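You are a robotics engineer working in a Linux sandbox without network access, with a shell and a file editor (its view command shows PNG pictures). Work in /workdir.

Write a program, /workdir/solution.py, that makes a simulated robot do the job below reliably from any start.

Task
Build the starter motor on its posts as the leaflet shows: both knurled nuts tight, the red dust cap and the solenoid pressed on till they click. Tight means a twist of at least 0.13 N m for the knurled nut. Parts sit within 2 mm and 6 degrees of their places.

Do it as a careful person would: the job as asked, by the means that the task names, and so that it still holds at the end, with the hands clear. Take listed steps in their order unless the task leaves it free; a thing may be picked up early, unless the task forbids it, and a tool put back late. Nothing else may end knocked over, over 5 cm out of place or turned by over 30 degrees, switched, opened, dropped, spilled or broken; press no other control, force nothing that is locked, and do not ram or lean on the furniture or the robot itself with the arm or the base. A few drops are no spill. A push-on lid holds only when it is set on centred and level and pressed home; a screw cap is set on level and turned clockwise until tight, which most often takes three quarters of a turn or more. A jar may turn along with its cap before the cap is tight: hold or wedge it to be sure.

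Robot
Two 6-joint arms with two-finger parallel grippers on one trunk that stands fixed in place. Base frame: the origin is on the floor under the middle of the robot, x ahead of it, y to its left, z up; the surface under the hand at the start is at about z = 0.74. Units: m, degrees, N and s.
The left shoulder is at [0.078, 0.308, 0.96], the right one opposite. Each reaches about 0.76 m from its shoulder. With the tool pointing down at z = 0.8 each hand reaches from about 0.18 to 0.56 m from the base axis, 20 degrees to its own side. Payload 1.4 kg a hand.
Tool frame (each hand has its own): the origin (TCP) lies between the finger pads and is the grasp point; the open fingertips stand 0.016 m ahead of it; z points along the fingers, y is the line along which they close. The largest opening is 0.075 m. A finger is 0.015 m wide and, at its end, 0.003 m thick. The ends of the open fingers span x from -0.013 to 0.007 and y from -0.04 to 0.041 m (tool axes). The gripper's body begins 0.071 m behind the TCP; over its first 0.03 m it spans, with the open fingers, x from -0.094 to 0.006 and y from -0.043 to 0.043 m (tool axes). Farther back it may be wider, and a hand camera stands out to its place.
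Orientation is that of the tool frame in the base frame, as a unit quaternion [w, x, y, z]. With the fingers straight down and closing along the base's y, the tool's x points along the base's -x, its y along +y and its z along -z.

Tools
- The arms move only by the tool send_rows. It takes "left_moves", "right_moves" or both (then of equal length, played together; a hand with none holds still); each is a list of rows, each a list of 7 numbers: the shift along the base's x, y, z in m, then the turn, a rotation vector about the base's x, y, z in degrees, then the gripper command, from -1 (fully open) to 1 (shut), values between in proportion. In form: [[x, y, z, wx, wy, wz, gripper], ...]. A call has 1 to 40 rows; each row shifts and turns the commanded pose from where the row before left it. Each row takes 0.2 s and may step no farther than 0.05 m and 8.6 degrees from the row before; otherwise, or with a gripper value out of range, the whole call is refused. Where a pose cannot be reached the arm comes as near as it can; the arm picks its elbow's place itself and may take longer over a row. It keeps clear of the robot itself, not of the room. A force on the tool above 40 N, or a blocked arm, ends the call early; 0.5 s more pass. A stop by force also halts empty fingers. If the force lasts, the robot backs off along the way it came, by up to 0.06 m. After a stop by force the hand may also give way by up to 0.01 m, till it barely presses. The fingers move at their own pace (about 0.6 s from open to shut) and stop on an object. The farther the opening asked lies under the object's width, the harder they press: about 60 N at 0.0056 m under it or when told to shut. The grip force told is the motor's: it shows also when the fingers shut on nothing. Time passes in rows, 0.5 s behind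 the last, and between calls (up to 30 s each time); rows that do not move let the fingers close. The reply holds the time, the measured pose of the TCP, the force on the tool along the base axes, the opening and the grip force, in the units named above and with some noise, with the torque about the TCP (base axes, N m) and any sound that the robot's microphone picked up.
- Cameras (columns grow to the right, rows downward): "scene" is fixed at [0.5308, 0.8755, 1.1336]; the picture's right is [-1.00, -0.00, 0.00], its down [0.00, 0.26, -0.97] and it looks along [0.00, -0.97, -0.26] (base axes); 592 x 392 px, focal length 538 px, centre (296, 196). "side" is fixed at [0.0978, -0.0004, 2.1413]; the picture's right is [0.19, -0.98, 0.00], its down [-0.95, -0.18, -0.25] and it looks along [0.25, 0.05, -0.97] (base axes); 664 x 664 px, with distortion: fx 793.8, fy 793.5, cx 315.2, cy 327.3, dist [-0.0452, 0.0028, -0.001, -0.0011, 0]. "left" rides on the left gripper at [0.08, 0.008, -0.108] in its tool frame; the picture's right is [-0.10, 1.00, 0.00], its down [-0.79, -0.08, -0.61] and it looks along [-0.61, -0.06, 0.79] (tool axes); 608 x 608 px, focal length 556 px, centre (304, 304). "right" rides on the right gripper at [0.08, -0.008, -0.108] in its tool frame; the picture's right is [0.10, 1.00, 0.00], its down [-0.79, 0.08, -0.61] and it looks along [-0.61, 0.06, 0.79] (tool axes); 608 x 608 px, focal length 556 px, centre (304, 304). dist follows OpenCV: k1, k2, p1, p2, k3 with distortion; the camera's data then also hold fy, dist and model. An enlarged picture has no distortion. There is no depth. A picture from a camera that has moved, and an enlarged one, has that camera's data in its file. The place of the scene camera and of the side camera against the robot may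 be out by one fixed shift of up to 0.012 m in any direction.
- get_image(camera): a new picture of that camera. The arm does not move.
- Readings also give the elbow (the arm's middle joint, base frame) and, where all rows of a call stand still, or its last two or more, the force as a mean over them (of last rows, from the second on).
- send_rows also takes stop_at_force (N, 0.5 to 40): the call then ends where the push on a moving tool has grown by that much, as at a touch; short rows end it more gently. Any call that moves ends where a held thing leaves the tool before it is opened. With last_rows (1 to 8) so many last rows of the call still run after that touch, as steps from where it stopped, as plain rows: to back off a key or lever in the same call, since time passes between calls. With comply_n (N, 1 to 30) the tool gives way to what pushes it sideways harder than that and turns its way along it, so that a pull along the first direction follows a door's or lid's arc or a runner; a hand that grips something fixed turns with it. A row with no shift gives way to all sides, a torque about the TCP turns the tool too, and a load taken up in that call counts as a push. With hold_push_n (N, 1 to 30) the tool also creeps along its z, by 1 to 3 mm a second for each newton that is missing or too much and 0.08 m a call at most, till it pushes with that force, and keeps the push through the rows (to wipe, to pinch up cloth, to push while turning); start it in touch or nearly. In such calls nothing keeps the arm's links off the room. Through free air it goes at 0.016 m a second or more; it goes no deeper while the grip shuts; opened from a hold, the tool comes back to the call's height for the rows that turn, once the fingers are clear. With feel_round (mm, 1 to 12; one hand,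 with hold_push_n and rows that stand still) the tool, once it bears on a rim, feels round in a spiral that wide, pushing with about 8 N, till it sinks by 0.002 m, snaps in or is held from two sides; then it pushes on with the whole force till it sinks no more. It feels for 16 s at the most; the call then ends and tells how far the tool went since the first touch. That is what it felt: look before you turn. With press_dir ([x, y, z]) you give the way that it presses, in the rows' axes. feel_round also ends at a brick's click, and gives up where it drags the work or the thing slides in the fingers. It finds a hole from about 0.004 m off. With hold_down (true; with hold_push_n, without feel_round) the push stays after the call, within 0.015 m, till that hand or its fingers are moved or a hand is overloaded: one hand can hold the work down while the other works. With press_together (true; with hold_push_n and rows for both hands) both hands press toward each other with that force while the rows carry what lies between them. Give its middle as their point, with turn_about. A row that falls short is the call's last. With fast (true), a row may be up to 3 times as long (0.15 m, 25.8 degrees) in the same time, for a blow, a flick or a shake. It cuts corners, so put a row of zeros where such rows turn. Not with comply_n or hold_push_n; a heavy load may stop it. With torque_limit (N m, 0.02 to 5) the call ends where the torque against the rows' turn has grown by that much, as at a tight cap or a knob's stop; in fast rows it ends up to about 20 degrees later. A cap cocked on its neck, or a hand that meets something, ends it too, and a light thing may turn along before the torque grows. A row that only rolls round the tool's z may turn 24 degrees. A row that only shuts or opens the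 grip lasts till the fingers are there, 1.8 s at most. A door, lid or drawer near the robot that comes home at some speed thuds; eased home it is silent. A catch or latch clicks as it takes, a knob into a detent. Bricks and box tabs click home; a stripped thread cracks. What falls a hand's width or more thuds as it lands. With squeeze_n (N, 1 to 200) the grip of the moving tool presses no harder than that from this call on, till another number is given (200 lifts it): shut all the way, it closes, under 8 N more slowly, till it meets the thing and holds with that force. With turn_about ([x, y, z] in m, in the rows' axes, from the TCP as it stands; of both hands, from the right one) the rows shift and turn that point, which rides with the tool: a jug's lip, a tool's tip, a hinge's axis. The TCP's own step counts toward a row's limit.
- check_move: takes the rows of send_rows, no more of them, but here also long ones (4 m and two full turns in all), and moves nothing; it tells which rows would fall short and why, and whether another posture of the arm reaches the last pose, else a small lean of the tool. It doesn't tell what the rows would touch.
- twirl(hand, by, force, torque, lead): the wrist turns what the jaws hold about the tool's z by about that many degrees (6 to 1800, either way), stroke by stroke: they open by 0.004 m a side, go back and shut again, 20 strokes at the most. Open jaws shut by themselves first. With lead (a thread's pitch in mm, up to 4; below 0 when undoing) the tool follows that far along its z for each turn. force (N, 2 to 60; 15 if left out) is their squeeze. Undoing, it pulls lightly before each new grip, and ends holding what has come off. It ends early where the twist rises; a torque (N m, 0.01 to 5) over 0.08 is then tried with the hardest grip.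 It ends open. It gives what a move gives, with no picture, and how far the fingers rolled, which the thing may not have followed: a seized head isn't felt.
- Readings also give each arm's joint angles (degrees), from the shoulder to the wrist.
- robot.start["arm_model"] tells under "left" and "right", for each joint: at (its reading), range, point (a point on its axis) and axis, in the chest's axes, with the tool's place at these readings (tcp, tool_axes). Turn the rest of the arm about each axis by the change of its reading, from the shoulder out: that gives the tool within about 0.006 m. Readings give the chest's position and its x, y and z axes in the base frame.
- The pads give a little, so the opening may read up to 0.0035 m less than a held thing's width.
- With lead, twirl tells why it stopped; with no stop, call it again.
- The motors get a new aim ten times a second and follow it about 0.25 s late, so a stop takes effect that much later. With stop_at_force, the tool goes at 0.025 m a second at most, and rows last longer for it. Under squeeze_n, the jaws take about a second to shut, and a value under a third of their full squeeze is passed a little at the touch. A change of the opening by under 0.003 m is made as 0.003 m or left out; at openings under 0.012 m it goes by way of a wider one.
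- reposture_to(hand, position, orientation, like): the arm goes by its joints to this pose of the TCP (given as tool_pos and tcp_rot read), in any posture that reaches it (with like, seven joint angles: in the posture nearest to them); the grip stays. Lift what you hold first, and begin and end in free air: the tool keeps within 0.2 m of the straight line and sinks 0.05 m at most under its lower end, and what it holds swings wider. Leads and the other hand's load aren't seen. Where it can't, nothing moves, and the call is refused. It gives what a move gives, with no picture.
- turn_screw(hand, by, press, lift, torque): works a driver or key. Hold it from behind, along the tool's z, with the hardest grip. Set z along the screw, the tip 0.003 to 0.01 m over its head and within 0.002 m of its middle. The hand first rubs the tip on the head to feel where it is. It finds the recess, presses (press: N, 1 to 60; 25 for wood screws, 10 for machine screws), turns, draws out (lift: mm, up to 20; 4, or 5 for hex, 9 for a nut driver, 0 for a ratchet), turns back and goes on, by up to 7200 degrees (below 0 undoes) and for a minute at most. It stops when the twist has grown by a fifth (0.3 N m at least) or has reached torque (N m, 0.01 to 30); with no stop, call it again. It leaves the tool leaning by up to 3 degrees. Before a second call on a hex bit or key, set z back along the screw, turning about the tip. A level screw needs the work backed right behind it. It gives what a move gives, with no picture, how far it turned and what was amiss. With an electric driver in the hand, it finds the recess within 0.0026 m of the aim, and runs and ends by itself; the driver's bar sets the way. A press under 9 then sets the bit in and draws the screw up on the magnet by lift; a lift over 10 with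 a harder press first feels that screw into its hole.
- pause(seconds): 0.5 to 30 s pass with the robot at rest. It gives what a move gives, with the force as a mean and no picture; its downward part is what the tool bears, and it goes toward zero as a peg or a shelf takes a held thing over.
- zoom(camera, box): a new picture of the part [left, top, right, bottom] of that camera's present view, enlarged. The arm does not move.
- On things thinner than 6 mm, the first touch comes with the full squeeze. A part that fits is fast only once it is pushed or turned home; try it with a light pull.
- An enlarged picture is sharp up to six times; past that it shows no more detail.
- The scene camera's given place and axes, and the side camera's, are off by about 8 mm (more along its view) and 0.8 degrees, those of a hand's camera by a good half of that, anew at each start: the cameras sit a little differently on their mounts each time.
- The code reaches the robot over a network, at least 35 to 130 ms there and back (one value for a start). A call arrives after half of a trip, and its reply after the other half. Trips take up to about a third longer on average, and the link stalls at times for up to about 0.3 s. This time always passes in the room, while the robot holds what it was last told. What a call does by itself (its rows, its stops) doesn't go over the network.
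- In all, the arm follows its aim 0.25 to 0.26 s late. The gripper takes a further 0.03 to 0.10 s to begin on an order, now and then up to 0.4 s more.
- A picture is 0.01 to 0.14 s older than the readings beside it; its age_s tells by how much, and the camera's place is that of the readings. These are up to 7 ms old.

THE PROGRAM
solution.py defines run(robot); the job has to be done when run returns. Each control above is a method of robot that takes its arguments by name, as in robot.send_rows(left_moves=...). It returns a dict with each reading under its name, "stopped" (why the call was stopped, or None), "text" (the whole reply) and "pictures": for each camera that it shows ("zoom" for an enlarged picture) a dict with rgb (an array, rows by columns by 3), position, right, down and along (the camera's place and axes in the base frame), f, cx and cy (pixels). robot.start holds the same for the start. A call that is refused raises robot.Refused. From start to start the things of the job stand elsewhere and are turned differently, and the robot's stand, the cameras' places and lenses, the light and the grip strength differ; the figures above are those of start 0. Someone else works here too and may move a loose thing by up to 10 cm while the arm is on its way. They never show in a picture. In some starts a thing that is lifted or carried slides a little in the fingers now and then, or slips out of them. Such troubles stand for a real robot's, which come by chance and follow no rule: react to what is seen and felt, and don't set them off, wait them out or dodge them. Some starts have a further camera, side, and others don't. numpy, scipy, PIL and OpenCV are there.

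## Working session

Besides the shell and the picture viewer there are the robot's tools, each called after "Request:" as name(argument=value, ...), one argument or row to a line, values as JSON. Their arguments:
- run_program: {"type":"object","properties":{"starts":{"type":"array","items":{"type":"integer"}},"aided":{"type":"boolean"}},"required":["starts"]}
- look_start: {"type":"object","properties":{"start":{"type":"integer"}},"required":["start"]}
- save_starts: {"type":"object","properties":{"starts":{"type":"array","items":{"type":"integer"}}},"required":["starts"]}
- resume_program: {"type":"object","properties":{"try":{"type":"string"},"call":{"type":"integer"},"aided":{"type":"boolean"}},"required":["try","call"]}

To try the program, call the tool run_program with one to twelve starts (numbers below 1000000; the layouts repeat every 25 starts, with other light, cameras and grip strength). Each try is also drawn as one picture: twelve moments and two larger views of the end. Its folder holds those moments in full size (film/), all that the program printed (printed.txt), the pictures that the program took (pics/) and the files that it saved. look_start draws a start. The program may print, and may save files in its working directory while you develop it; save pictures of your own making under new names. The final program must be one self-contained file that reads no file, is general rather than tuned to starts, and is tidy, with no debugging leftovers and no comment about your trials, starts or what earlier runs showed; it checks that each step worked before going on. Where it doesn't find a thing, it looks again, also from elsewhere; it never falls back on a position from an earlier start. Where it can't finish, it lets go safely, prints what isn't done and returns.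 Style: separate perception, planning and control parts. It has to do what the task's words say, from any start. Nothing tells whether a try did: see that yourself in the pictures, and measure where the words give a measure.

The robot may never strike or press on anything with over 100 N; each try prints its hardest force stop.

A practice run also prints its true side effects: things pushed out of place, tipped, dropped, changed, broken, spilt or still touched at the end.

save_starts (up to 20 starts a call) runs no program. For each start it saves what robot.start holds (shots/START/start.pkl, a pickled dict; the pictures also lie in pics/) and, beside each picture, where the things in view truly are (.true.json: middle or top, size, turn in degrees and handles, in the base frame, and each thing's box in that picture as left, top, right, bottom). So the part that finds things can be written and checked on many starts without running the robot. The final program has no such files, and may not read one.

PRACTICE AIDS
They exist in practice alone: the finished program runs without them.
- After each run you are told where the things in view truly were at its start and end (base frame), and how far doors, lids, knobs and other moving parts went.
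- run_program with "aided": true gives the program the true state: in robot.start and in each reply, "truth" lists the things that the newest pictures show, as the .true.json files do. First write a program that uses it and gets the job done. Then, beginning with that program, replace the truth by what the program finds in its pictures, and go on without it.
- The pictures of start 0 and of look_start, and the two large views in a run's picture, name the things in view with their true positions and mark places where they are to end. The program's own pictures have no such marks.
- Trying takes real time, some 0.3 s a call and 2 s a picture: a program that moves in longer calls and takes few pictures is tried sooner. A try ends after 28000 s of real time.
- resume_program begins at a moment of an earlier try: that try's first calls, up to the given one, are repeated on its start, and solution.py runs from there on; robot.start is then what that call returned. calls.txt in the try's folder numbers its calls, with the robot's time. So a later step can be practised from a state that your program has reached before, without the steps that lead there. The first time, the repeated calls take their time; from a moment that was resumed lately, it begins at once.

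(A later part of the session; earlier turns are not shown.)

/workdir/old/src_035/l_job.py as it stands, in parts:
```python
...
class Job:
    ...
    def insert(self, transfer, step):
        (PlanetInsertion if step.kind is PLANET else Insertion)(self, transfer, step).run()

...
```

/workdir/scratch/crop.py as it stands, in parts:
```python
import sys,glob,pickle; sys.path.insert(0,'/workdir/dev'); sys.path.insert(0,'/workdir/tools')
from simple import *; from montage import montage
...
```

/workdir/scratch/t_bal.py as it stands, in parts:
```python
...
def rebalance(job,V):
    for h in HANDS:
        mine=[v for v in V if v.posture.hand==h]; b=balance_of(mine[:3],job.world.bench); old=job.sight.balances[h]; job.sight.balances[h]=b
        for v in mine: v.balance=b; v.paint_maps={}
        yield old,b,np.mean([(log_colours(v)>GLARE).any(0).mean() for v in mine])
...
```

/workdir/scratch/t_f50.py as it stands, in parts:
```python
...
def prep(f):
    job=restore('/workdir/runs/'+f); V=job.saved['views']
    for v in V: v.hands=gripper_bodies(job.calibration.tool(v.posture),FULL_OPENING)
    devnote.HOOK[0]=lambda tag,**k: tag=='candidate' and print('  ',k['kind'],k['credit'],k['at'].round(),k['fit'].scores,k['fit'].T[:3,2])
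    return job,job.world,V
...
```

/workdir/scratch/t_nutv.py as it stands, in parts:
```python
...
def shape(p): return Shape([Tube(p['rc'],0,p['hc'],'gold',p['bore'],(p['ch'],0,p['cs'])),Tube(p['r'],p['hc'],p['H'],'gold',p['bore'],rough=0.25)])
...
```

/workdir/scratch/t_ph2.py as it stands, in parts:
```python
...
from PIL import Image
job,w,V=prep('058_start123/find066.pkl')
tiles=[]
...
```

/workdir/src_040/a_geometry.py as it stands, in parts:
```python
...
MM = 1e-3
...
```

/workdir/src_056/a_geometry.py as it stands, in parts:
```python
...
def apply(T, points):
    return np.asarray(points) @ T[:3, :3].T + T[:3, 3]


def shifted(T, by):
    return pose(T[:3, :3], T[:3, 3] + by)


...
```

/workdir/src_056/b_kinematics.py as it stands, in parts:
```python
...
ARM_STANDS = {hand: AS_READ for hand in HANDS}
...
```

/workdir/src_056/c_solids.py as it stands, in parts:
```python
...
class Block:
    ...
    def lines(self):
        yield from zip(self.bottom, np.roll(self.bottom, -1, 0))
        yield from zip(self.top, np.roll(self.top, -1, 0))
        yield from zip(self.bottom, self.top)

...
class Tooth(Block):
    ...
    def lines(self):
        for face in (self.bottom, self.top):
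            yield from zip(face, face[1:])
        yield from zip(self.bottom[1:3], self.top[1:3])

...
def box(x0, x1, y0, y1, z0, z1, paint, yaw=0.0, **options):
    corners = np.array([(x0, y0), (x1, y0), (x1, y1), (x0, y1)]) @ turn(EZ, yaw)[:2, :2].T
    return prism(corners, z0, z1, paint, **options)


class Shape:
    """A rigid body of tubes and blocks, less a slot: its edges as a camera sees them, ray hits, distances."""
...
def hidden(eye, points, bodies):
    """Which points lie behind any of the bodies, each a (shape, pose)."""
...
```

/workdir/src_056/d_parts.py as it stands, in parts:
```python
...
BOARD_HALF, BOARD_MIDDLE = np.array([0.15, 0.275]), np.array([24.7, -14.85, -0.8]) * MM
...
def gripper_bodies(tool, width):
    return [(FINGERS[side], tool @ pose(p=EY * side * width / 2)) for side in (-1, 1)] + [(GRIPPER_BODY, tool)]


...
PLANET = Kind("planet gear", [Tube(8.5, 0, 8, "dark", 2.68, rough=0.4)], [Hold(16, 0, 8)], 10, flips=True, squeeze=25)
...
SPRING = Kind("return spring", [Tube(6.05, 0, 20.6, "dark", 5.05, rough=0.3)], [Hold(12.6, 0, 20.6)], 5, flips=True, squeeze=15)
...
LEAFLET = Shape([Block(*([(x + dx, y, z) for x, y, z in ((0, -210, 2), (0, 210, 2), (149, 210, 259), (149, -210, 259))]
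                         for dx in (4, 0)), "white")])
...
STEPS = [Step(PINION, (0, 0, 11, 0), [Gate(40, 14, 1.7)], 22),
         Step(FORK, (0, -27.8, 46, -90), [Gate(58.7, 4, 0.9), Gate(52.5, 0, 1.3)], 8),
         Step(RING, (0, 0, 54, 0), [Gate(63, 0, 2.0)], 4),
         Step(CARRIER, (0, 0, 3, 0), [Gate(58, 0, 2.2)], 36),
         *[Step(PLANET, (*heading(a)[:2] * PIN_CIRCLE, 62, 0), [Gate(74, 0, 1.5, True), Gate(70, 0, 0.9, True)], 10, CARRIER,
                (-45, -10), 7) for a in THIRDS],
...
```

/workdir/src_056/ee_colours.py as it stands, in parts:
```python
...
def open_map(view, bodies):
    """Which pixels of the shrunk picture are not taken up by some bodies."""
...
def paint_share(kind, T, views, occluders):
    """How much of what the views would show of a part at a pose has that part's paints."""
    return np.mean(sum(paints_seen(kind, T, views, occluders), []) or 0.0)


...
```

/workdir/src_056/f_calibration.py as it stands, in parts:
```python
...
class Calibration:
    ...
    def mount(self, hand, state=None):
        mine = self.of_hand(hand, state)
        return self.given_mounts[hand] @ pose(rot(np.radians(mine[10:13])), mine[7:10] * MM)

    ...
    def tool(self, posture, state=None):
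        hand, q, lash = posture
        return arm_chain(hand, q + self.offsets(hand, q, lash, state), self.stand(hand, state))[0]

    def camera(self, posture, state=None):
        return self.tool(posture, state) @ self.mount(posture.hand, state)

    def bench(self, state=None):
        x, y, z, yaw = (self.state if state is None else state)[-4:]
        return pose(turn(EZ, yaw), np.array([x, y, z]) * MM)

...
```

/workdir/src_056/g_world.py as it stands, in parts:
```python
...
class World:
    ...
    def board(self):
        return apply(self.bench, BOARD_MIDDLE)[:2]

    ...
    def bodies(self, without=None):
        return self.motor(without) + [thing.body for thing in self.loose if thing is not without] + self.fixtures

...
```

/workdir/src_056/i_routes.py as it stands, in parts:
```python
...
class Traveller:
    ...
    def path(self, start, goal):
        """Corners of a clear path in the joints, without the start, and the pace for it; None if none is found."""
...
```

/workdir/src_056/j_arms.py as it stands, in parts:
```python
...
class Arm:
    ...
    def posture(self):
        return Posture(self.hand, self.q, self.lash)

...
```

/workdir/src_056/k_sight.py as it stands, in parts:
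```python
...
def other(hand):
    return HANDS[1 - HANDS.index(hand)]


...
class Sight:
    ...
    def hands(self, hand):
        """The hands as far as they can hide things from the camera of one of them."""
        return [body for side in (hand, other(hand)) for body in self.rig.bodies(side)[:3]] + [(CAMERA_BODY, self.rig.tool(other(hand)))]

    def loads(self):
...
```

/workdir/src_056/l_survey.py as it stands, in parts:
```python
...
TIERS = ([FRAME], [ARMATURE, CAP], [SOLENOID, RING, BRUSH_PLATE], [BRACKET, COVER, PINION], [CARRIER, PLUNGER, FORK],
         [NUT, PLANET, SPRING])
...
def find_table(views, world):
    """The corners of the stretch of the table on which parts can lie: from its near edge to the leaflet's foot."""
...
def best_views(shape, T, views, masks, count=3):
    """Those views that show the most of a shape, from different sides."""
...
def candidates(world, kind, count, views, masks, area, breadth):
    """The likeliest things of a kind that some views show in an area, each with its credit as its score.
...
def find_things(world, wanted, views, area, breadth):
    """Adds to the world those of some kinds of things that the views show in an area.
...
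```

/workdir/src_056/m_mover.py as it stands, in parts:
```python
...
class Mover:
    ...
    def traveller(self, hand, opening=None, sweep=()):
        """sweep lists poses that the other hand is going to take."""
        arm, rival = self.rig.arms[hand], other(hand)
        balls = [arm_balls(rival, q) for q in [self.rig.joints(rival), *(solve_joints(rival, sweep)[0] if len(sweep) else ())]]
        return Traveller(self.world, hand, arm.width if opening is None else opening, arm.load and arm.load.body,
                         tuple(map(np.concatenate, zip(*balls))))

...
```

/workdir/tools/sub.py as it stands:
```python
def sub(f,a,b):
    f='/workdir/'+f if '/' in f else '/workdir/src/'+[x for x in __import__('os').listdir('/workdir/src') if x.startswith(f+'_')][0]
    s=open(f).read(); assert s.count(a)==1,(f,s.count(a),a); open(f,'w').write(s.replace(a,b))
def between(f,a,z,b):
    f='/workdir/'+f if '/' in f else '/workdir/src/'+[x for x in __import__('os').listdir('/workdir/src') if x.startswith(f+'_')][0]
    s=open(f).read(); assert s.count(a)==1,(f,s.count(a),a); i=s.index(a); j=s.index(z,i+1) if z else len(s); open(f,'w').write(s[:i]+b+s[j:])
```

```bash
cd /workdir; sed -n 180,205p src/g_world.py; sed -n 258,281p src/g_world.py; sed -n 1,36p src/b_kinematics.py; sed -n '/^def looking_tools/,/^def best_stroke/p' src/i_routes.py | head -60; sed -n 118,146p src/k_sight.py; grep -n "^class\|^def \|    def " src/c_solids.py; sed -n '/^def gripper_bodies/,+4p' src/d_parts.py
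```

```text
def localized(poses, points):
    return (points - poses[:, None, :3, 3]) @ poses[:, :3, :3]


# The robot keeps these balls (x, y, z, radius in the tool frame) away from its trunk and its other arm.
HAND_BALLS = np.array([(x, k * y, z, r) for k in (-1, 1) for x, y, z, r in (
    (-62, 43, -73, 55), (-7, 37, -62, 51), (3, 27, 16, 36), (95, 10, -130, 27), (-45, 0, -150, 48))]) * MM
WRIST_REACH = 0.118
# These cover the wrist's motors, in the frame of the link that the hand hinges on, and the end of the forearm.
WRIST_BALLS = np.array([(-52, 0, 0, 34), (-69, 0, 0, 37), (-66, 0, -26, 38), (0, -12, -74, 42), (0, 12, -74, 42)]) * MM
FOREARM_BALLS = np.array([(0, 0, -55, 42), (0, 0, -110, 42)]) * MM


def wrist_balls(hand, tools):
    """Centres (n, m, 3) and radii of balls that cover an arm's wrist when its hand is at some poses."""
    q, hinges = solve_joints(hand, tools)[0], transformed(tools, WRIST_IN_TOOL[None])
    link, forearm = (ARM_STANDS[hand][:3, :3] @ Rotation.from_euler("ZY", np.c_[-SIDE[hand] * q[:, 0], pitch], degrees=True).as_matrix()
                     for pitch in (q[:, 1:4].sum(1), q[:, 1:3].sum(1) - FOREARM_BEND))
    offsets = [WRIST_BALLS[:, :3] @ link.transpose(0, 2, 1),
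               FOREARM_BALLS[:, :3] @ forearm.transpose(0, 2, 1) - WRIST_LINK * link[:, None, :, 2]]
    return hinges + np.concatenate(offsets, 1), np.r_[WRIST_BALLS[:, 3], FOREARM_BALLS[:, 3]]


def wall_gap(world, tools):
    """How far a hand and its wrist stay within the ends of the table, where a wall or shelves may stand."""
    def tree(self):
        return KDTree(self.points.reshape(-1, 3), balanced_tree=False)

    def wrist_clearance(self, hand, tools):
        centres, radii = wrist_balls(hand, tools)
        distances = self.tree.query(centres, distance_upper_bound=0.08)[0]
        return (np.minimum(distances, centres[..., 2] - self.floor) - radii).min(1)


def trunk_gap(hand, tools):
    x, y, z = transformed(inv(ARM_STANDS[hand]) @ tools, HAND_BALLS[:, :3]).T
    return (box_distance(x - 0.139, np.abs(y) - 0.42, z - 0.87).T - HAND_BALLS[:, 3]).min(1)


def arm_balls(hand, q):
    """Centres and radii of balls that cover an arm."""
    tool, joints, axes = arm_chain(hand, q)
    links = np.vstack([np.linspace(joints[1], joints[2], 4), np.linspace(joints[2], joints[3], 5)[1:], joints[4]])
    links = np.vstack([links, joints[4] + SIDE[hand] * axes[4] * 0.045])
    return np.vstack([links, apply(tool, HAND_BALLS[:, :3])]), np.r_[np.full(len(links), 0.062), HAND_BALLS[:, 3]]


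def ball_gap(a, b):
    return (np.linalg.norm(a[0][:, None] - b[0], axis=2) - a[1][:, None] - b[1]).min()
from a_geometry import *

HANDS = ("left", "right")
SIDE = {"left": 1.0, "right": -1.0}
SHOULDER = np.array([0.06, 0.3, 0.96])
SHOULDER_OUT, UPPER_ARM, FOREARM, FOREARM_BEND, WRIST_LINK = 0.02, 0.264, 0.25224, 13.76, 0.074
WRIST_IN_TOOL = np.array([-0.044, 0.0, -0.1663])
HAND_MASS_AT, SAG_PER_METRE = np.array([-0.04, 0, -0.12]), np.array([0, 1.27, 0.7, 3.2, 3.4, 0])
JOINT_LOW = np.array([-148.0, -88.0, 2.0, -88.0, 2.0, -118.0])
JOINT_HIGH = np.array([173.0, 118.0, 175.0, 88.0, 178.0, 118.0])
# How each arm truly stands, against where its readings and orders take it to stand. The calibration keeps this up.
AS_READ = np.eye(4)
ARM_STANDS = {hand: AS_READ for hand in HANDS}


def arm_chain(hand, q, stand=None):
    """Tool pose, and a point on the axis and the axis of each of the six joints."""
    side, stand = SIDE[hand], ARM_STANDS[hand] if stand is None else stand
    out = heading(-side * q[0])
    normal = cross(EZ, out)

    def leaning(degrees):
        return out * math.sin(math.radians(degrees)) + EZ * math.cos(math.radians(degrees))

    base = SHOULDER * [1, side, 1]
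    shoulder = base + SHOULDER_OUT * out
    elbow = shoulder + UPPER_ARM * leaning(q[1])
    wrist = elbow + FOREARM * leaning(q[1] + q[2] - FOREARM_BEND)
    link = leaning(q[1] + q[2] + q[3])
    hinge = wrist + WRIST_LINK * link
    hinge_axis = side * cross(link, normal)
    R = turn(hinge_axis, q[4] - 90) @ np.column_stack([cross(normal, link), normal, link])
    roll_axis = -side * R[:, 2]
    R = turn(roll_axis, q[5]) @ R
    points = np.array([base, shoulder, elbow, wrist, hinge, hinge])
    axes = np.array([-side * EZ, normal, normal, normal, hinge_axis, roll_axis])
def looking_tools(mount, distances):
    """Tool poses that put the origin in the free part of the hand camera's picture, and the lines of sight."""
    sight = mount[:3, :3] @ unit([0, -0.22, 1])
    tools, lines = [], []
    for elevation, azimuth in itertools.product((20, 30, 40, 50, 60, 70, 80), range(-180, 180, 15)):
        line = heading(azimuth) * math.cos(math.radians(elevation)) - EZ * math.sin(math.radians(elevation))
        R = frame_from(line, -heading(azimuth)) @ frame_from(sight, EX).T
        for roll, distance in itertools.product(range(-100, 101, 20), distances):
            rolled = turn(line, roll) @ R
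            tools.append(pose(rolled, -line * distance - rolled @ mount[:3, 3]))
            lines.append(line * distance)
    return np.array(tools), np.array(lines)


def best_viewpoint(traveller, choices, points, occluders, preference, start):
    """Joints from which a hand's camera sees some points well. preference gives a cost to each line of sight."""
    tools, lines = choices
    target = points.mean(0)
    tools = raised(tools, target)
    joints = solve_joints(traveller.hand, tools)[0]
    costs = reach_cost(traveller.hand, tools) + preference(lines) + np.abs(joints - start).max(1) / 250
    best, best_cost = None, np.inf
    order = np.argsort(costs)[:np.isfinite(costs).sum()]
    for batch in np.array_split(order, len(order) // 40 + 1):
        if not len(batch) or costs[batch[0]] > best_cost:
            break
        for k in batch[traveller.room(tools[batch]) >= PATH_MARGIN]:
            if costs[k] < best_cost and traveller.arm_gap(joints[k]) > ARM_MARGIN + 10 * MM:
                cost = costs[k] + 3 * hidden(target - lines[k], points, occluders).mean()
                if cost < best_cost:
                    best, best_cost = joints[k], cost
    return best
        return fit.score > 0.6 and self.calibration.learn_bench(view, fit)

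    def place(self, view, sure=False):
        """Gives a view, taken with the hand open, the pose that the calibration now makes of its posture."""
        view.camera = self.calibration.camera(view.posture)
        view.doubt_point = view.eye + view.camera[:3, 2] * 0.3
        view.doubt = np.zeros((6, 6)) if sure else self.calibration.doubt(view.posture, view.doubt_point)
        view.hands = gripper_bodies(self.calibration.tool(view.posture), FULL_OPENING) + view.hands[3:]

    def anchor(self, view, without=None):
        """Corrects a view's pose, and with it its hand's, by where it shows the motor. Tells whether it could."""
        world, shape, arm = self.world, self.world.motor_shape(without), self.rig.arms[view.posture.hand]
        doubt, view.doubt = view.doubt, np.zeros((6, 6))
        pivot = apply(inv(world.bench), view.doubt_point)
        occluders = self.loads() + [thing.body for thing in world.loose] + world.fixtures
        unsure = [thing for thing in world.built if thing.kind in LOOSELY_SEATED] + [without] * bool(without)
        occluders += [(thing.kind.shape, world.bench @ thing.T) for thing in unsure]
        expected = inv(arm.fix) @ world.bench
        _, shift = slide_search(shape, expected, view, 5, occluders, grain=0.5, most=400)
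        start = swung(expected, view, shift, view.doubt_point)
        fit = fit_pose(shape, start, [view], np.linalg.inv(4 * doubt), occluders, 1.5, pivot, world.bench, most=1200)
        view.anchored = fit.score > 0.52 and fit.count > 80
        view.doubt = fit.covariance(view.doubt_point) if view.anchored else doubt
        if view.anchored:
            arm.fix = world.bench @ inv(fit.T)
        view.camera, view.hands = arm.fix @ view.camera, self.hands(view.posture.hand)
        view.anchor_score = fit.score
        return view.anchored

8:class Tube:
13:    def __init__(self, r, z0, z1, paint, bore=0.0, bevels=(), at=(0.0, 0.0), rough=0.0, notch=(0, 0), outline=True):
19:    def placed(self, T):
26:    def profile(self):
33:    def edges(self):
45:    def cores(self):
53:    def surface(self):
62:class Block:
65:    def __init__(self, bottom, top, paint, outline=True):
70:    def placed(self, T):
73:    def lines(self):
78:    def points_along(self, length):
81:    def edges(self):
88:    def surface(self):
97:class Tooth(Block):
100:    def __init__(self, root, tip, height, yaw, paint):
104:    def lines(self):
109:    def points_along(self, length):
113:class Label:
118:    def __init__(self, r, z0, z1, middle, half):
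121:    def placed(self, T):
124:    def edges(self):
132:    def surface(self):
135:    def covers(self, points):
141:def prism(outline, z0, z1, paint, **options):
145:def box(x0, x1, y0, y1, z0, z1, paint, yaw=0.0, **options):
150:class Shape:
153:    def __init__(self, solids, slot=None):
169:    def patches(self):
178:    def hulls(self):
184:    def bulk(self, nearest=-np.inf, farthest=0.0, count=200):
191:    def hull_distance(self, points):
198:    def edges(self):
203:        def beside(out, back):
210:    def limbs(self, eye):
225:    def outline(self, eye, most=600):
242:    def cast(self, eye, points):
272:    def distance(self, points):
288:def hidden(eye, points, bodies):
def gripper_bodies(tool, width):
    return [(FINGERS[side], tool @ pose(p=EY * side * width / 2)) for side in (-1, 1)] + [(GRIPPER_BODY, tool)]


def housing_shape():
```

```bash
cd /workdir/scratch; cat > t_ph3.py <<'E'
from t_f50 import *
from PIL import Image
job,w,V=prep('058_start123/find066.pkl')
tiles=[]
for k,v in enumerate(V[:20]):
    im=cv2.resize(np.ascontiguousarray(v.rgb),(300,300),interpolation=cv2.INTER_AREA)
    im=(255*(im/255.)**0.7).astype(np.uint8)
    cv2.putText(im,'%d %s'%(k,(v.eye/MM).round().astype(int)),(2,15),0,0.5,(255,255,0),1); tiles.append(im)
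Image.fromarray(np.vstack([np.hstack(tiles[i:i+5]) for i in range(0,len(tiles),5)])).save('ph123b.png')
E
python3 t_ph3.py
```

```text
(no output)
```

View /workdir/scratch/ph123b.png

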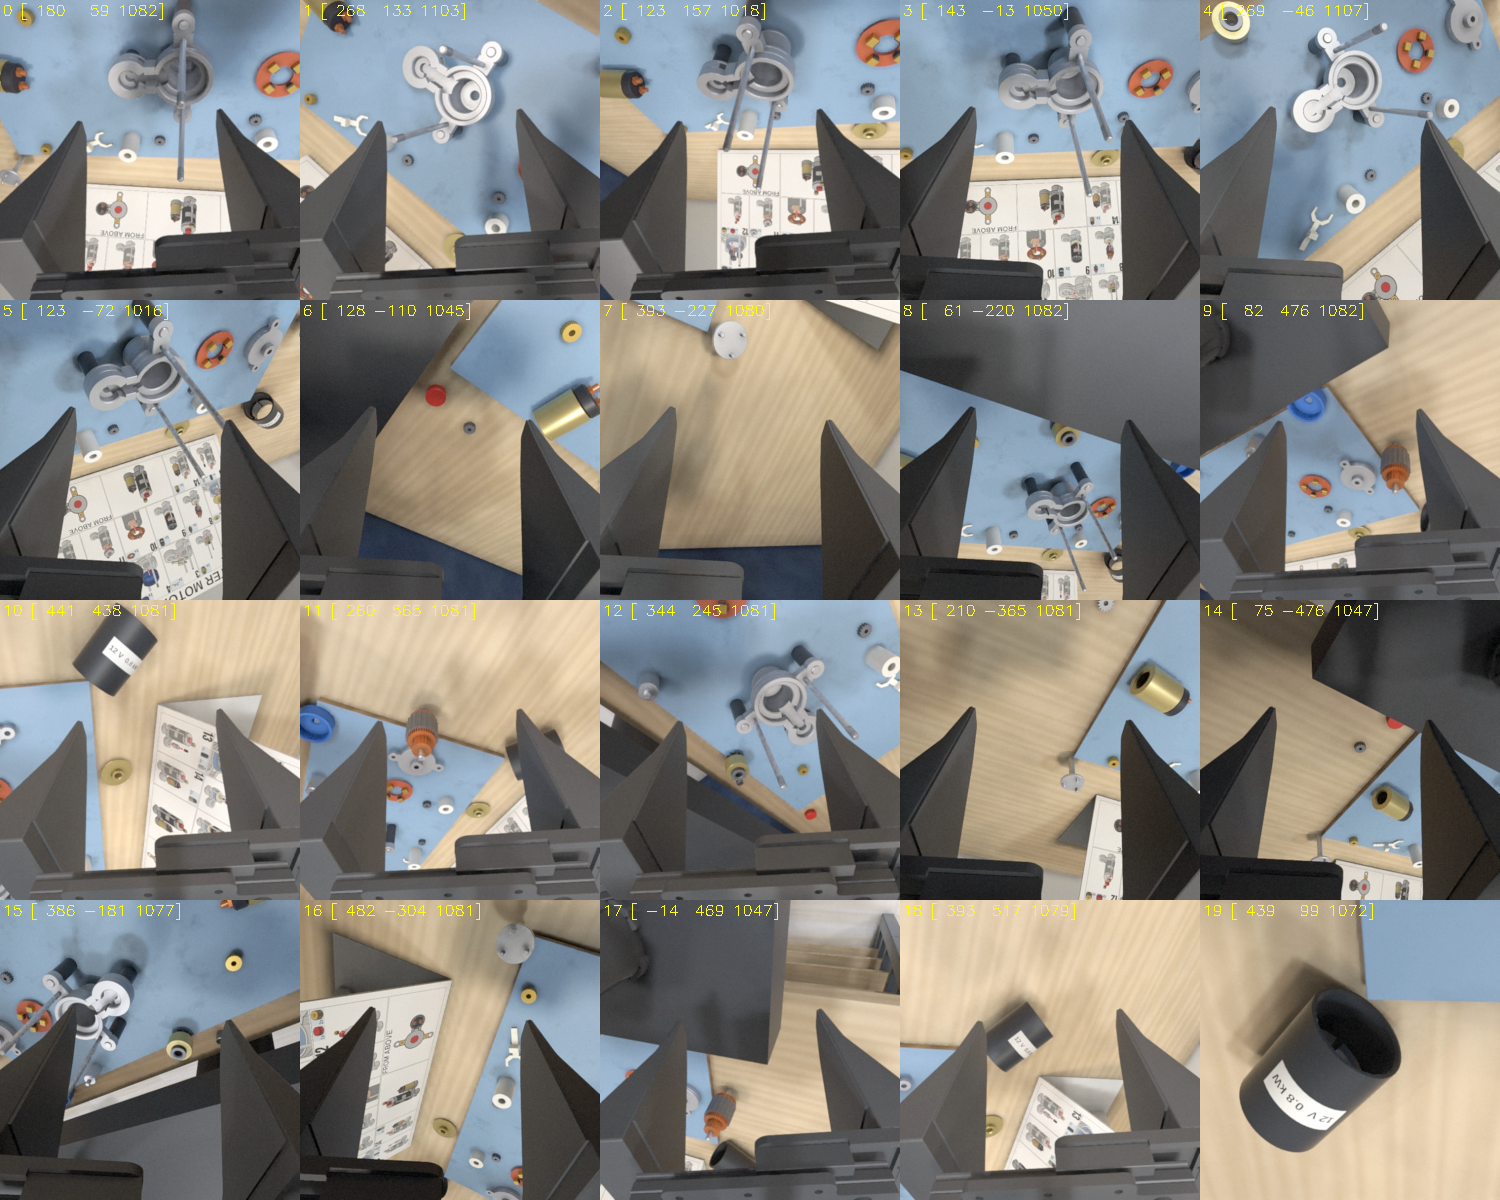

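```bash
cd /workdir; sed -n 70,102p src/ee_colours.py; sed -n 150,197p src/c_solids.py; grep -n "^HOLDERS\|^CAMERA_BODY\|^GRIPPER_BODY\|^LEAFLET" -A1 src/*.py; ls runs/*/find*.pkl | tr '\n' ' '; cd scratch; cat > t_ph4.py <<'E'
from t_f50 import *
from PIL import Image
job,w,V=prep('058_start123/find066.pkl')
TR=Shape([box(-100,139,y,y+140,790,870,'black') for y in range(-420,420,140)])
tiles=[]
for k in (6,8,9,12,14,15,17,5):
    v=V[k]; im=(255*(v.rgb/255.)**0.6).astype(np.uint8).copy(); h=v.hands; v.hands=[]
    m=cv2.resize(open_map(v,[(TR,ARM_STANDS[v.posture.hand])]),(608,608))
    cv2.drawContours(im,cv2.findContours((m<128).astype(np.uint8),cv2.RETR_LIST,cv2.CHAIN_APPROX_NONE)[0],-1,(255,0,0),2)
    tiles.append(cv2.resize(im,(380,380),interpolation=cv2.INTER_AREA))
Image.fromarray(np.vstack([np.hstack(tiles[i:i+4]) for i in range(0,len(tiles),4)])).save('ph123c.png')
E
python3 t_ph4.py
```

```text
def paints_seen(kind, T, views, occluders):
    """For each paint of a part at a pose: how surely the views show it at points where they should.

    Steel walls are left out, since they only mirror the ground."""
    shape, seen = kind.shape, {}
    for view in views:
        eye = apply(inv(T), view.eye)
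        depth, solid = shape.cast(eye, shape.bulk())
        met = np.isfinite(depth)
        local = eye + (shape.bulk()[met] - eye) * depth[met, None]
        paints = np.array(shape.paints)[solid[met]]
        if kind is FRAME:
            paints[LABEL.covers(local)] = "white"
        points = apply(T, local)
        shown = view.shows(view.project(points)) & ~hidden(view.eye, points, [*occluders, *view.hands])
        shown &= (paints != "steel") | (shape.distance(local + T[2, :3] * MM) > 0.4 * MM)
        for paint in set(paints[shown].tolist()):
            seen.setdefault(paint, []).extend(look_up(paint_map(view, paint), view, points[shown & (paints == paint)]))
    return list(seen.values())


def paint_share(kind, T, views, occluders):
    """How much of what the views would show of a part at a pose has that part's paints."""
    return np.mean(sum(paints_seen(kind, T, views, occluders), []) or 0.0)


def least_paint_share(kind, T, views, occluders):
    """The same for that one of its main paints which shows the least."""
    seen = paints_seen(kind, T, views, occluders)
    return min((np.mean(values) for values in seen if len(values) > 0.3 * max(map(len, seen))), default=0.0)


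class Shape:
    """A rigid body of tubes and blocks, less a slot: its edges as a camera sees them, ray hits, distances."""

    def __init__(self, solids, slot=None):
        self.solids, self.slot = solids, slot and Shape([slot])
        tubes = [s for s in solids if isinstance(s, Tube)]
        blocks = [s for s in solids if isinstance(s, Block)]
        self.walls = [s for s in tubes if s.outline]
        self.cores = np.array([c for s in tubes for c in s.cores()]).reshape(-1, 6)
        most = max([len(s.planes) for s in blocks], default=1)
        self.planes = np.array([np.resize(s.planes, (most, 4)) for s in blocks]).reshape(-1, most, 4)
        self.paints = [s.paint for s in tubes for _ in s.cores()] + [s.paint for s in blocks]
        self.skin = np.vstack([p for s in solids for p in s.surface()])
        self.middle = (self.skin.min(0) + self.skin.max(0)) / 2
        self.radius = np.linalg.norm(self.skin - self.middle, axis=1).max() + MM
        self.girth = np.hypot(self.skin[:, 0], self.skin[:, 1]).max()
        self.ends = self.skin[:, 2].min(), self.skin[:, 2].max()

    @functools.lru_cache(64)
    def patches(self):
        """The outer surface in patches of equal count, the middlemost point of each first, and their radii."""
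        groups = [self.skin[np.abs(self.distance(self.skin)) < 0.5 * MM]]
        while len(groups[0]) > PATCH_POINTS:
            groups = [half for g in groups for half in np.array_split(g[np.argsort(g[:, np.ptp(g, axis=0).argmax()])], 2)]
        points = np.array([np.resize(g[np.argsort(np.linalg.norm(g - g.mean(0), axis=1))], (PATCH_POINTS, 3)) for g in groups])
        return points, np.linalg.norm(points - points[:, :1], axis=2).max(1)

    @functools.lru_cache(64)
    def hulls(self):
        """For each solid the corners of its convex hull."""
        clouds = [np.vstack(list(s.surface())) for s in self.solids if not isinstance(s, Label)]
        return [cloud[ConvexHull(cloud).vertices] for cloud in clouds]

    @functools.lru_cache(64)
    def bulk(self, nearest=-np.inf, farthest=0.0, count=200):
        """Points spread evenly through the shape, or through a layer between two distances (mm) from it."""
        room = (farthest + 1) * MM
        points = np.random.default_rng(0).uniform(self.skin.min(0) - room, self.skin.max(0) + room, (8000, 3))
        distance = self.distance(points) / MM
        return points[(distance > nearest) & (distance < farthest)][:count]

    def hull_distance(self, points):
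        """Distance from the cylinder about z that just holds the shape."""
        z = points[..., 2]
        across, along = np.hypot(points[..., 0], points[..., 1]) - self.girth, np.maximum(self.ends[0] - z, z - self.ends[1])
        return np.hypot(np.maximum(across, 0), np.maximum(along, 0)) + np.minimum(np.maximum(across, along), 0)

    @functools.lru_cache(64)
src/d_parts.py:20:GRIPPER_BODY = Shape([box(-95, 7, -46, 46, -91, -67, "black"), box(-93, -73, -16, 16, -112, -91, "black"),
src/d_parts.py-21-                      Tube(29, -195, -91, "black", at=(-44, 0))])
src/d_parts.py:22:CAMERA_BODY = Shape([box(-20, 76, -12, 12, -131, -119, "black"),
src/d_parts.py-23-                     Block(*([(x, y, z) for x, z in ((89, -105), (104, -120), (85, -139), (70, -124))]
--
src/d_parts.py:139:HOLDERS = Shape([Tube(13.7, -0.8, top, "white", 5.5, (0, 0.5, 0, 0.8), at=at) for at, top in (((133.2, -80.3), 40.7), ((124.5, 120.1), 20.7))])
src/d_parts.py:140:LEAFLET = Shape([Block(*([(x + dx, y, z) for x, y, z in ((0, -210, 2), (0, 210, 2), (149, 210, 259), (149, -210, 259))]
src/d_parts.py-141-                         for dx in (4, 0)), "white")])
runs/040_start11/find056.pkl runs/040_start11/find111.pkl runs/040_start12/find055.pkl runs/040_start16/find068.pkl runs/040_start17/find058.pkl runs/040_start18/find076.pkl runs/040_start19/find058.pkl runs/040_start19/find211.pkl runs/040_start19/find243.pkl runs/040_start20/find069.pkl runs/040_start20/find221.pkl runs/040_start20/find242.pkl runs/040_start20/find450.pkl runs/040_start21/find063.pkl runs/040_start21/find125.pkl runs/040_start21/find130.pkl runs/040_start21/find219.pkl runs/040_start21/find264.pkl runs/040_start21/find299.pkl runs/040_start23/find076.pkl runs/040_start23/find252.pkl runs/040_start8/find057.pkl runs/040_start8/find112.pkl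 runs/040_start8/find179.pkl runs/040_start8/find379.pkl runs/041_start112/find059.pkl runs/041_start112/find414.pkl runs/041_start31/find078.pkl runs/041_start31/find102.pkl runs/041_start33/find056.pkl runs/041_start33/find126.pkl runs/041_start36/find057.pkl runs/041_start36/find316.pkl runs/041_start36/find328.pkl runs/041_start36/find341.pkl runs/041_start36/find354.pkl runs/041_start36/find366.pkl runs/041_start36/find379.pkl runs/041_start36/find392.pkl runs/041_start36/find404.pkl runs/041_start36/find417.pkl runs/041_start36/find430.pkl runs/041_start36/find443.pkl runs/041_start36/find456.pkl runs/041_start38/find077.pkl runs/041_start38/find250.pkl runs/041_start39/find057.pkl runs/041_start41/find072.pkl runs/041_start41/find298.pkl runs/041_start41/find480.pkl runs/041_start42/find055.pkl runs/041_start42/find152.pkl runs/041_start42/find167.pkl runs/041_start42/find175.pkl runs/041_start42/find193.pkl runs/041_start43/find061.pkl runs/041_start43/find141.pkl runs/041_start43/find154.pkl runs/041_start43/find166.pkl runs/041_start43/find179.pkl runs/041_start43/find192.pkl runs/041_start43/find204.pkl runs/041_start43/find217.pkl runs/041_start43/find230.pkl runs/041_start43/find243.pkl runs/041_start43/find255.pkl runs/041_start43/find268.pkl runs/041_start44/find061.pkl runs/041_start44/find136.pkl runs/041_start47/find058.pkl runs/041_start47/find086.pkl runs/041_start47/find098.pkl runs/041_start47/find113.pkl runs/041_start47/find125.pkl runs/041_start47/find138.pkl runs/041_start47/find153.pkl runs/041_start47/find165.pkl runs/041_start47/find177.pkl runs/041_start47/find190.pkl runs/041_start47/find203.pkl runs/041_start47/find218.pkl runs/041_start47/find229.pkl runs/041_start47/find242.pkl runs/041_start48/find069.pkl runs/041_start48/find399.pkl runs/041_start48/find412.pkl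 runs/041_start48/find425.pkl runs/041_start48/find440.pkl runs/041_start48/find453.pkl runs/041_start48/find465.pkl runs/041_start48/find479.pkl runs/041_start48/find484.pkl runs/041_start48/find497.pkl runs/041_start48/find507.pkl runs/041_start48/find523.pkl runs/041_start48/find530.pkl runs/043_start25/find055.pkl runs/043_start25/find148.pkl runs/043_start25/find475.pkl runs/043_start26/find060.pkl runs/043_start27/find064.pkl runs/043_start27/find144.pkl runs/043_start27/find161.pkl runs/043_start28/find055.pkl runs/043_start29/find060.pkl runs/043_start29/find262.pkl runs/043_start30/find061.pkl runs/043_start32/find058.pkl runs/043_start34/find061.pkl runs/043_start34/find470.pkl runs/043_start35/find065.pkl runs/043_start35/find293.pkl runs/043_start40/find074.pkl runs/043_start40/find312.pkl runs/043_start40/find317.pkl runs/043_start45/find058.pkl runs/043_start45/find100.pkl runs/043_start45/find121.pkl runs/043_start45/find355.pkl runs/043_start45/find375.pkl runs/043_start45/find388.pkl runs/043_start45/find400.pkl runs/043_start45/find410.pkl runs/043_start45/find417.pkl runs/043_start45/find424.pkl runs/043_start45/find431.pkl runs/043_start46/find065.pkl runs/043_start46/find124.pkl runs/043_start46/find277.pkl runs/043_start46/find317.pkl runs/045_start56/find064.pkl runs/045_start56/find210.pkl runs/045_start58/find062.pkl runs/045_start58/find288.pkl runs/045_start58/find604.pkl runs/045_start61/find056.pkl runs/045_start61/find201.pkl runs/045_start63/find075.pkl runs/045_start63/find241.pkl runs/045_start63/find270.pkl runs/045_start63/find285.pkl runs/045_start64/find064.pkl runs/045_start64/find182.pkl runs/045_start66/find055.pkl runs/045_start66/find128.pkl runs/045_start67/find057.pkl runs/045_start67/find075.pkl runs/045_start68/find064.pkl runs/045_start68/find089.pkl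 runs/045_start68/find321.pkl runs/045_start68/find443.pkl runs/045_start69/find062.pkl runs/045_start72/find062.pkl runs/045_start72/find301.pkl runs/045_start73/find063.pkl runs/045_start73/find195.pkl runs/045_start73/find421.pkl runs/045_start74/find068.pkl runs/045_start74/find086.pkl runs/045_start74/find091.pkl runs/045_start74/find096.pkl runs/045_start74/find101.pkl runs/045_start74/find106.pkl runs/045_start74/find111.pkl runs/049_start50/find060.pkl runs/049_start50/find075.pkl runs/049_start50/find104.pkl runs/049_start50/find112.pkl runs/049_start50/find118.pkl runs/049_start50/find130.pkl runs/049_start50/find138.pkl runs/049_start50/find141.pkl runs/049_start50/find150.pkl runs/049_start50/find162.pkl runs/049_start50/find168.pkl runs/049_start50/find174.pkl runs/049_start52/find062.pkl runs/049_start52/find189.pkl runs/049_start59/find065.pkl runs/049_start59/find475.pkl runs/049_start65/find053.pkl runs/049_start65/find060.pkl runs/049_start70/find063.pkl runs/049_start70/find112.pkl runs/049_start70/find289.pkl runs/049_start71/find065.pkl runs/049_start71/find082.pkl runs/049_start71/find088.pkl runs/049_start71/find100.pkl runs/049_start71/find107.pkl runs/049_start71/find118.pkl runs/049_start71/find124.pkl runs/049_start71/find134.pkl runs/049_start71/find142.pkl runs/049_start71/find153.pkl runs/049_start71/find159.pkl runs/049_start71/find167.pkl runs/049_start71/find173.pkl runs/049_start76/find063.pkl runs/049_start76/find190.pkl runs/049_start78/find059.pkl runs/049_start78/find296.pkl runs/049_start79/find059.pkl runs/049_start79/find186.pkl runs/049_start79/find327.pkl runs/049_start81/find065.pkl runs/049_start81/find323.pkl runs/049_start84/find054.pkl runs/049_start84/find124.pkl runs/049_start84/find247.pkl runs/049_start84/find514.pkl runs/049_start86/find056.pkl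 runs/051_start89/find060.pkl runs/054_start1/find064.pkl runs/054_start1/find095.pkl runs/054_start1/find108.pkl runs/054_start1/find277.pkl runs/054_start1/find363.pkl runs/054_start1/find404.pkl runs/054_start1/find609.pkl runs/054_start4/find063.pkl runs/054_start4/find101.pkl runs/054_start4/find294.pkl runs/054_start4/find384.pkl runs/054_start4/find397.pkl runs/054_start4/find422.pkl runs/054_start4/find428.pkl runs/054_start4/find438.pkl runs/054_start4/find444.pkl runs/054_start4/find455.pkl runs/054_start4/find461.pkl runs/054_start4/find471.pkl runs/054_start4/find477.pkl runs/054_start4/find487.pkl runs/054_start6/find056.pkl runs/054_start6/find217.pkl runs/054_start6/find231.pkl runs/054_start6/find250.pkl runs/054_start6/find272.pkl runs/054_start6/find281.pkl runs/054_start6/find300.pkl runs/054_start9/find063.pkl runs/054_start9/find076.pkl runs/054_start9/find105.pkl runs/054_start9/find251.pkl runs/054_start9/find329.pkl runs/054_start9/find374.pkl runs/054_start9/find396.pkl runs/054_start9/find413.pkl runs/054_start9/find435.pkl runs/054_start9/find452.pkl runs/054_start9/find474.pkl runs/054_start9/find491.pkl runs/054_start9/find513.pkl runs/054_start9/find530.pkl runs/054_start9/find552.pkl runs/054_start9/find569.pkl runs/054_start9/find591.pkl runs/054_start94/find060.pkl runs/054_start99/find061.pkl runs/054_start99/find087.pkl runs/054_start99/find095.pkl runs/054_start99/find101.pkl runs/054_start99/find114.pkl runs/054_start99/find120.pkl runs/054_start99/find133.pkl runs/055_start99/find100.pkl runs/055_start99/find123.pkl runs/056_start24/find061.pkl runs/056_start24/find109.pkl runs/056_start24/find597.pkl runs/056_start49/find063.pkl runs/056_start49/find122.pkl runs/056_start49/find142.pkl runs/056_start49/find174.pkl runs/056_start49/find183.pkl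 runs/056_start49/find191.pkl runs/056_start49/find203.pkl runs/056_start49/find433.pkl runs/056_start49/find652.pkl runs/056_start74/find061.pkl runs/056_start74/find107.pkl runs/056_start99/find061.pkl runs/056_start99/find106.pkl runs/056_start99/find523.pkl runs/058_start115/find064.pkl runs/058_start123/find066.pkl 
```

View /workdir/scratch/ph123c.png

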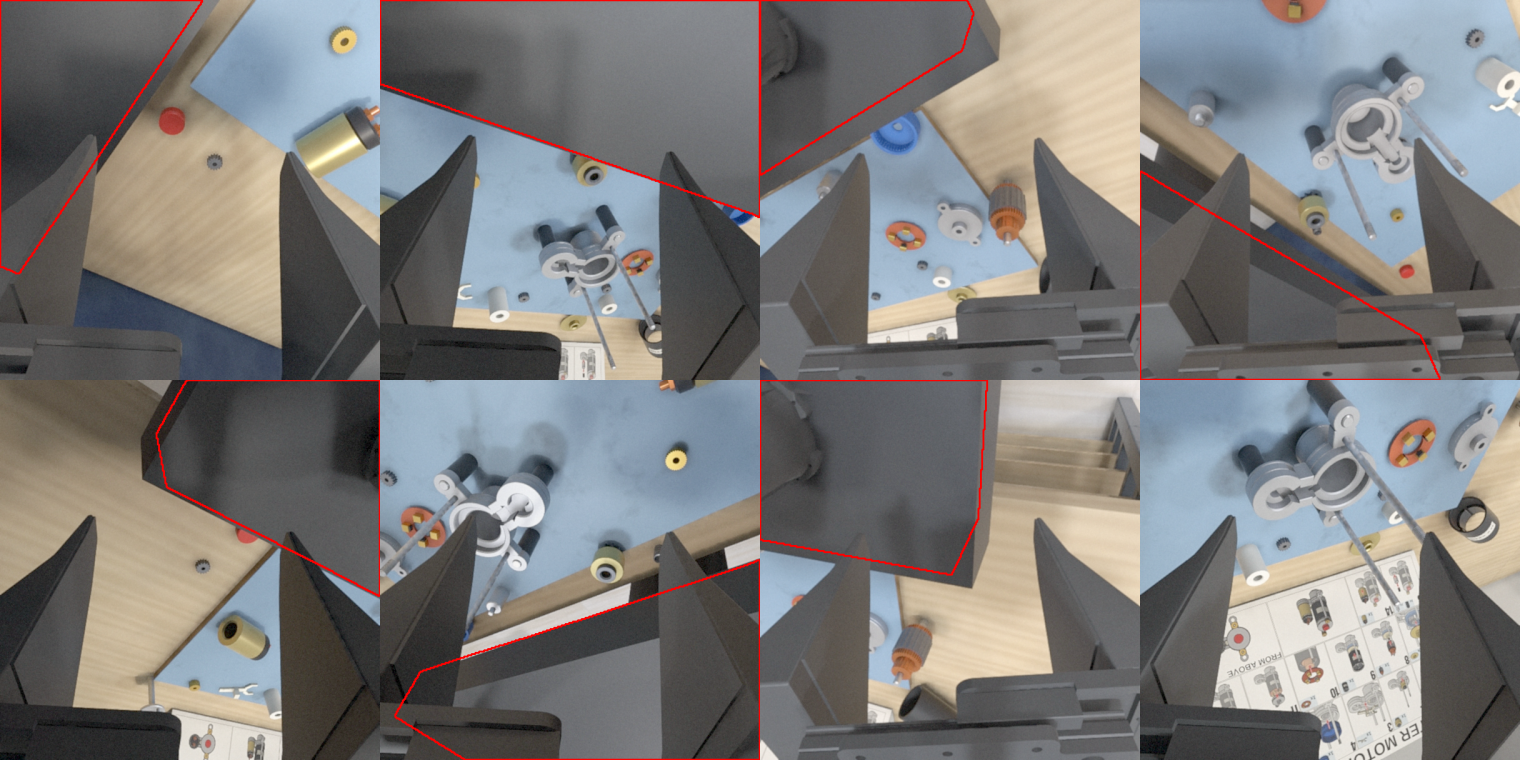

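```bash
cd /workdir; cat > scratch/ed1.py <<'E'
import sys; sys.path.insert(0,'/workdir/tools')
from sub import *
sub('g','''def trunk_gap(hand, tools):''','''def trunk_before(hand, eye):
    """The robot's trunk as a list of bodies, if it can hide some of the table from a hand's camera."""
    return [(TRUNK, ARM_STANDS[hand])] if eye[0] < 0.17 else []


def trunk_gap(hand, tools):''')
sub('d','''CAMERA_BODY = Shape(''','''TRUNK = Shape([box(-100, 149, y, y + 145, 790, 875, "black") for y in range(-435, 435, 145)])
CAMERA_BODY = Shape(''')
sub('i','''                cost = costs[k] + 3 * hidden(target - lines[k], points, occluders).mean()
''','''                eye = target - lines[k]
                cost = costs[k] + 3 * hidden(eye, points, [*occluders, *trunk_before(traveller.hand, eye)]).mean()
''')
sub('k','''        """The hands as far as they can hide things from the camera of one of them."""
        return [body for side in (hand, other(hand)) for body in self.rig.bodies(side)[:3]] + [(CAMERA_BODY, self.rig.tool(other(hand)))]
''','''        """The hands and the trunk, as far as they can hide things from the camera of one hand."""
        grippers = [body for side in (hand, other(hand)) for body in self.rig.bodies(side)[:3]]
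        eye = apply(self.rig.tool(hand), self.calibration.mount(hand)[:3, 3])
        return [*grippers, (CAMERA_BODY, self.rig.tool(other(hand))), *trunk_before(hand, eye)]
''')
sub('k','''gripper_bodies(tool, width)
        return (view.shows''','''gripper_bodies(tool, width) + trunk_before(hand, view.eye)
        return (view.shows''')
E
python3 scratch/ed1.py
cd scratch; sed -i 's/v.hands=gripper_bodies(job.calibration.tool(v.posture),FULL_OPENING)$/v.hands=gripper_bodies(job.calibration.tool(v.posture),FULL_OPENING)+(trunk_before(v.posture.hand,v.eye) if "trunk_before" in globals() else [])/' t_f50.py; cat t_route.py | head -20; cat t_bal.py | head -20
cat > t_st.py <<'E'
from t_bal import *
import glob
# streak measure for true and false finds of the last tier
for f in sys.argv[1:]:
    job,w,V=prep(f); devnote.HOOK[0]=lambda *a,**k:None
    list(rebalance(job,V)); area=find_table(V,w); w.loose=[]
    find_things(w,[s.kind for s in STEPS if s.kind not in TIERS[-1]],V,area,1)
    masks=[open_map(v,[b for b in w.bodies() if b[0] is not LEAFLET]) for v in V]
    print(f,(area[0,0]/MM).round(),(job.saved['area'][0,0]/MM).round(),round((w.board[0]-BOARD_HALF[0])/MM))
    for kind in (PLANET,SPRING):
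        out=[]
        for t in candidates(w,kind,3,V,masks,area,2):
            near=best_views(kind.shape,t.T,V,masks); step=w.bench[:3,1]*2*kind.shape.radius
            sh=[paint_share(kind,shifted(t.T,k*step),near,w.bodies()) for k in (-2,-1,0,1,2)]
            out.append('   %s %s %.2f n%d %s'%(kind.name[:6],(t.middle/MM).round(),t.score,len(near),np.round(sh,2)))
        print('\n'.join(out))
E
time python3 t_st.py 058_start123/find066.pkl 058_start115/find064.pkl 045_start73/find063.pkl
```

```text
"""plans all steps on surveyed worlds: t_route.py S[:kind] ..."""
import sys; sys.path.insert(0,'/workdir/dev')
import os; os.chdir('/workdir/scratch')
from devjob import *
def load(s):
    if os.path.exists(f'w{s}.pkl'): return restore(f'w{s}.pkl').world
    job=restore(f'survey{s}.pkl'); d=pickle.load(open(f'world{s}.pkl','rb')); w=job.world; w.leaflet=d['leaflet']; w.loose=[Thing(BYNAME[n],T) for n,T in d['things']]; return w
def upto(w,kind):
    for st in STEPS:
        if st.kind is kind: return st,next(t for t in w.loose if t.kind is kind)
        w.loose.remove(next(t for t in w.loose if t.kind is st.kind)); w.built.append(Thing(st.kind,seat_pose(st)))
if __name__=='__main__':
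  for s in sys.argv[1:]:
    s,_,only=s.partition(':'); w=load(int(s)); out=[]; t00=time.time()
    for st in STEPS:
        th=next((t for t in w.loose if t.kind is st.kind),None); t0=time.time()
        if th is not None:
            txt=st.kind.name.split()[-1 if st.kind in(CARRIER,FRAME,BRACKET,NUT,PLUNGER,SPRING,FORK,CAP) else 0][:5]+'(%d,%d t%.0f):'%(*th.middle[:2]/MM,angle_between(th.T[:3,2],EZ)); n=0
            while n<5 and only in st.kind.name:
                tr,cost=next_transfer(Site(Setting(w,th),th.T),st); n+=1
from t_f50 import *
from replay import listing
def rebalance(job,V):
    for h in HANDS:
        mine=[v for v in V if v.posture.hand==h]; b=balance_of(mine[:3],job.world.bench); old=job.sight.balances[h]; job.sight.balances[h]=b
        for v in mine: v.balance=b; v.paint_maps={}
        yield old,b,np.mean([(log_colours(v)>GLARE).any(0).mean() for v in mine])
if __name__=='__main__':
  for f in ['../scratch/sv94.pkl']+open('surveys.txt').read().split():
    job,w,V=prep(f); print(f[:12],*['%s %s g%.2f |'%(o.round(2),(n-o).round(2),g) for o,n,g in rebalance(job,V)])
058_start123/find066.pkl 138.0 155.0 195
   planet [455.  23. 756.] 0.88 n3 [0.   0.08 0.82 0.07 0.06]
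   planet [ 270. -291.  745.] 0.79 n3 [0.02 0.02 0.81 0.02 0.02]
   planet [414. 159. 756.] 0.80 n3 [0.07 0.06 0.82 0.08 0.08]
   planet [176. -60. 748.] 0.41 n1 [0.02 0.28 0.88 0.02 0.02]
   planet [391. 267. 760.] 0.34 n3 [0.15 0.09 0.63 0.12 0.07]
   planet [451.  22. 760.] 0.54 n3 [0.92 0.15 0.79 0.08 0.07]
   planet [ 156. -342.  748.] 0.24 n1 [0.91 0.9  0.87 0.49 0.25]
   return [416. 161. 759.] 0.41 n3 [0.08 0.09 0.64 0.07 0.08]
   return [457.  23. 759.] 0.41 n3 [0.32 0.24 0.66 0.07 0.06]
   return [395. 271. 762.] 0.32 n3 [0.2  0.1  0.63 0.06 0.08]
   return [ 272. -289.  747.] 0.33 n3 [0.02 0.02 0.63 0.02 0.12]
   return [490. 339. 747.] 0.39 n3 [0.11 0.15 0.8  0.19 0.1 ]
   return [ 174. -370.  750.] 0.31 n1 [0.91 0.91 0.89 0.6  0.14]
   return [ 163. -354.  750.] 0.31 n1 [0.92 0.91 0.89 0.59 0.15]
058_start115/find064.pkl 275.0 275.0 356
   planet [ 337. -114.  743.] 0.81 n3 [0.06 0.05 0.79 0.05 0.04]
   planet [ 350. -211.  743.] 0.72 n3 [0.04 0.04 0.82 0.12 0.13]
   planet [351.  20. 747.] 0.66 n3 [0.17 0.15 0.82 0.18 0.15]
   planet [320.  86. 747.] 0.45 n3 [0.01 0.02 0.76 0.02 0.02]
   planet [463.  94. 755.] 0.32 n3 [0.11 0.1  0.62 0.1  0.13]
   planet [643. -78. 759.] 0.41 n2 [0.07 0.13 0.68 0.   0.  ]
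   planet [353.  19. 758.] 0.40 n3 [0.23 0.25 0.64 0.23 0.21]
   return [322.  84. 749.] 0.81 n3 [0.01 0.02 0.74 0.02 0.02]
   return [ 349. -209.  745.] 0.41 n3 [0.04 0.04 0.74 0.13 0.1 ]
   return [274. 565. 745.] 0.64 n1 [0.02 0.04 0.7  0.   0.  ]
   return [ 336. -112.  746.] 0.42 n3 [0.06 0.06 0.66 0.04 0.03]
   return [344.  22. 746.] 0.27 n3 [0.12 0.08 0.41 0.1  0.09]
   return [642. -80. 757.] 0.43 n2 [0.12 0.09 0.74 0.   0.  ]
   return [502.  79. 761.] 0.39 n1 [0.44 0.48 0.78 0.   0.39]
045_start73/find063.pkl 135.0 138.0 195
   planet [453.  23. 758.] 0.87 n3 [0.   0.17 0.79 0.06 0.06]
   planet [414. 158. 758.] 0.89 n3 [0.06 0.11 0.85 0.07 0.08]
   planet [ 271. -292.  746.] 0.69 n3 [0.02 0.12 0.77 0.11 0.14]
   planet [174. -60. 751.] 0.50 n3 [0.11 0.32 0.78 0.24 0.02]
   planet [174. -64. 751.] 0.47 n3 [0.07 0.24 0.71 0.27 0.02]
   planet [451.  23. 763.] 0.49 n3 [0.91 0.09 0.83 0.05 0.06]
   planet [409. 159. 763.] 0.45 n3 [0.06 0.07 0.73 0.12 0.07]
   return [174. -59. 752.] 0.72 n3 [0.03 0.18 0.62 0.14 0.02]
   return [456.  23. 761.] 0.41 n3 [0.56 0.22 0.67 0.06 0.07]
   return [498. 331. 752.] 0.40 n3 [0.17 0.18 0.85 0.41 0.09]
   return [339.  40. 760.] 0.41 n1 [0.34 0.18 0.65 0.41 0.  ]
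   return [414. 157. 760.] 0.45 n3 [0.05 0.09 0.72 0.08 0.08]
   return [516. 319. 748.] 0.36 n3 [0.02 0.06 0.84 0.84 0.45]
   return [ 270. -295.  749.] 0.36 n3 [0.02 0.05 0.56 0.18 0.14]
real	1m40.599s
user	1m41.548s
sys	0m0.287s
```

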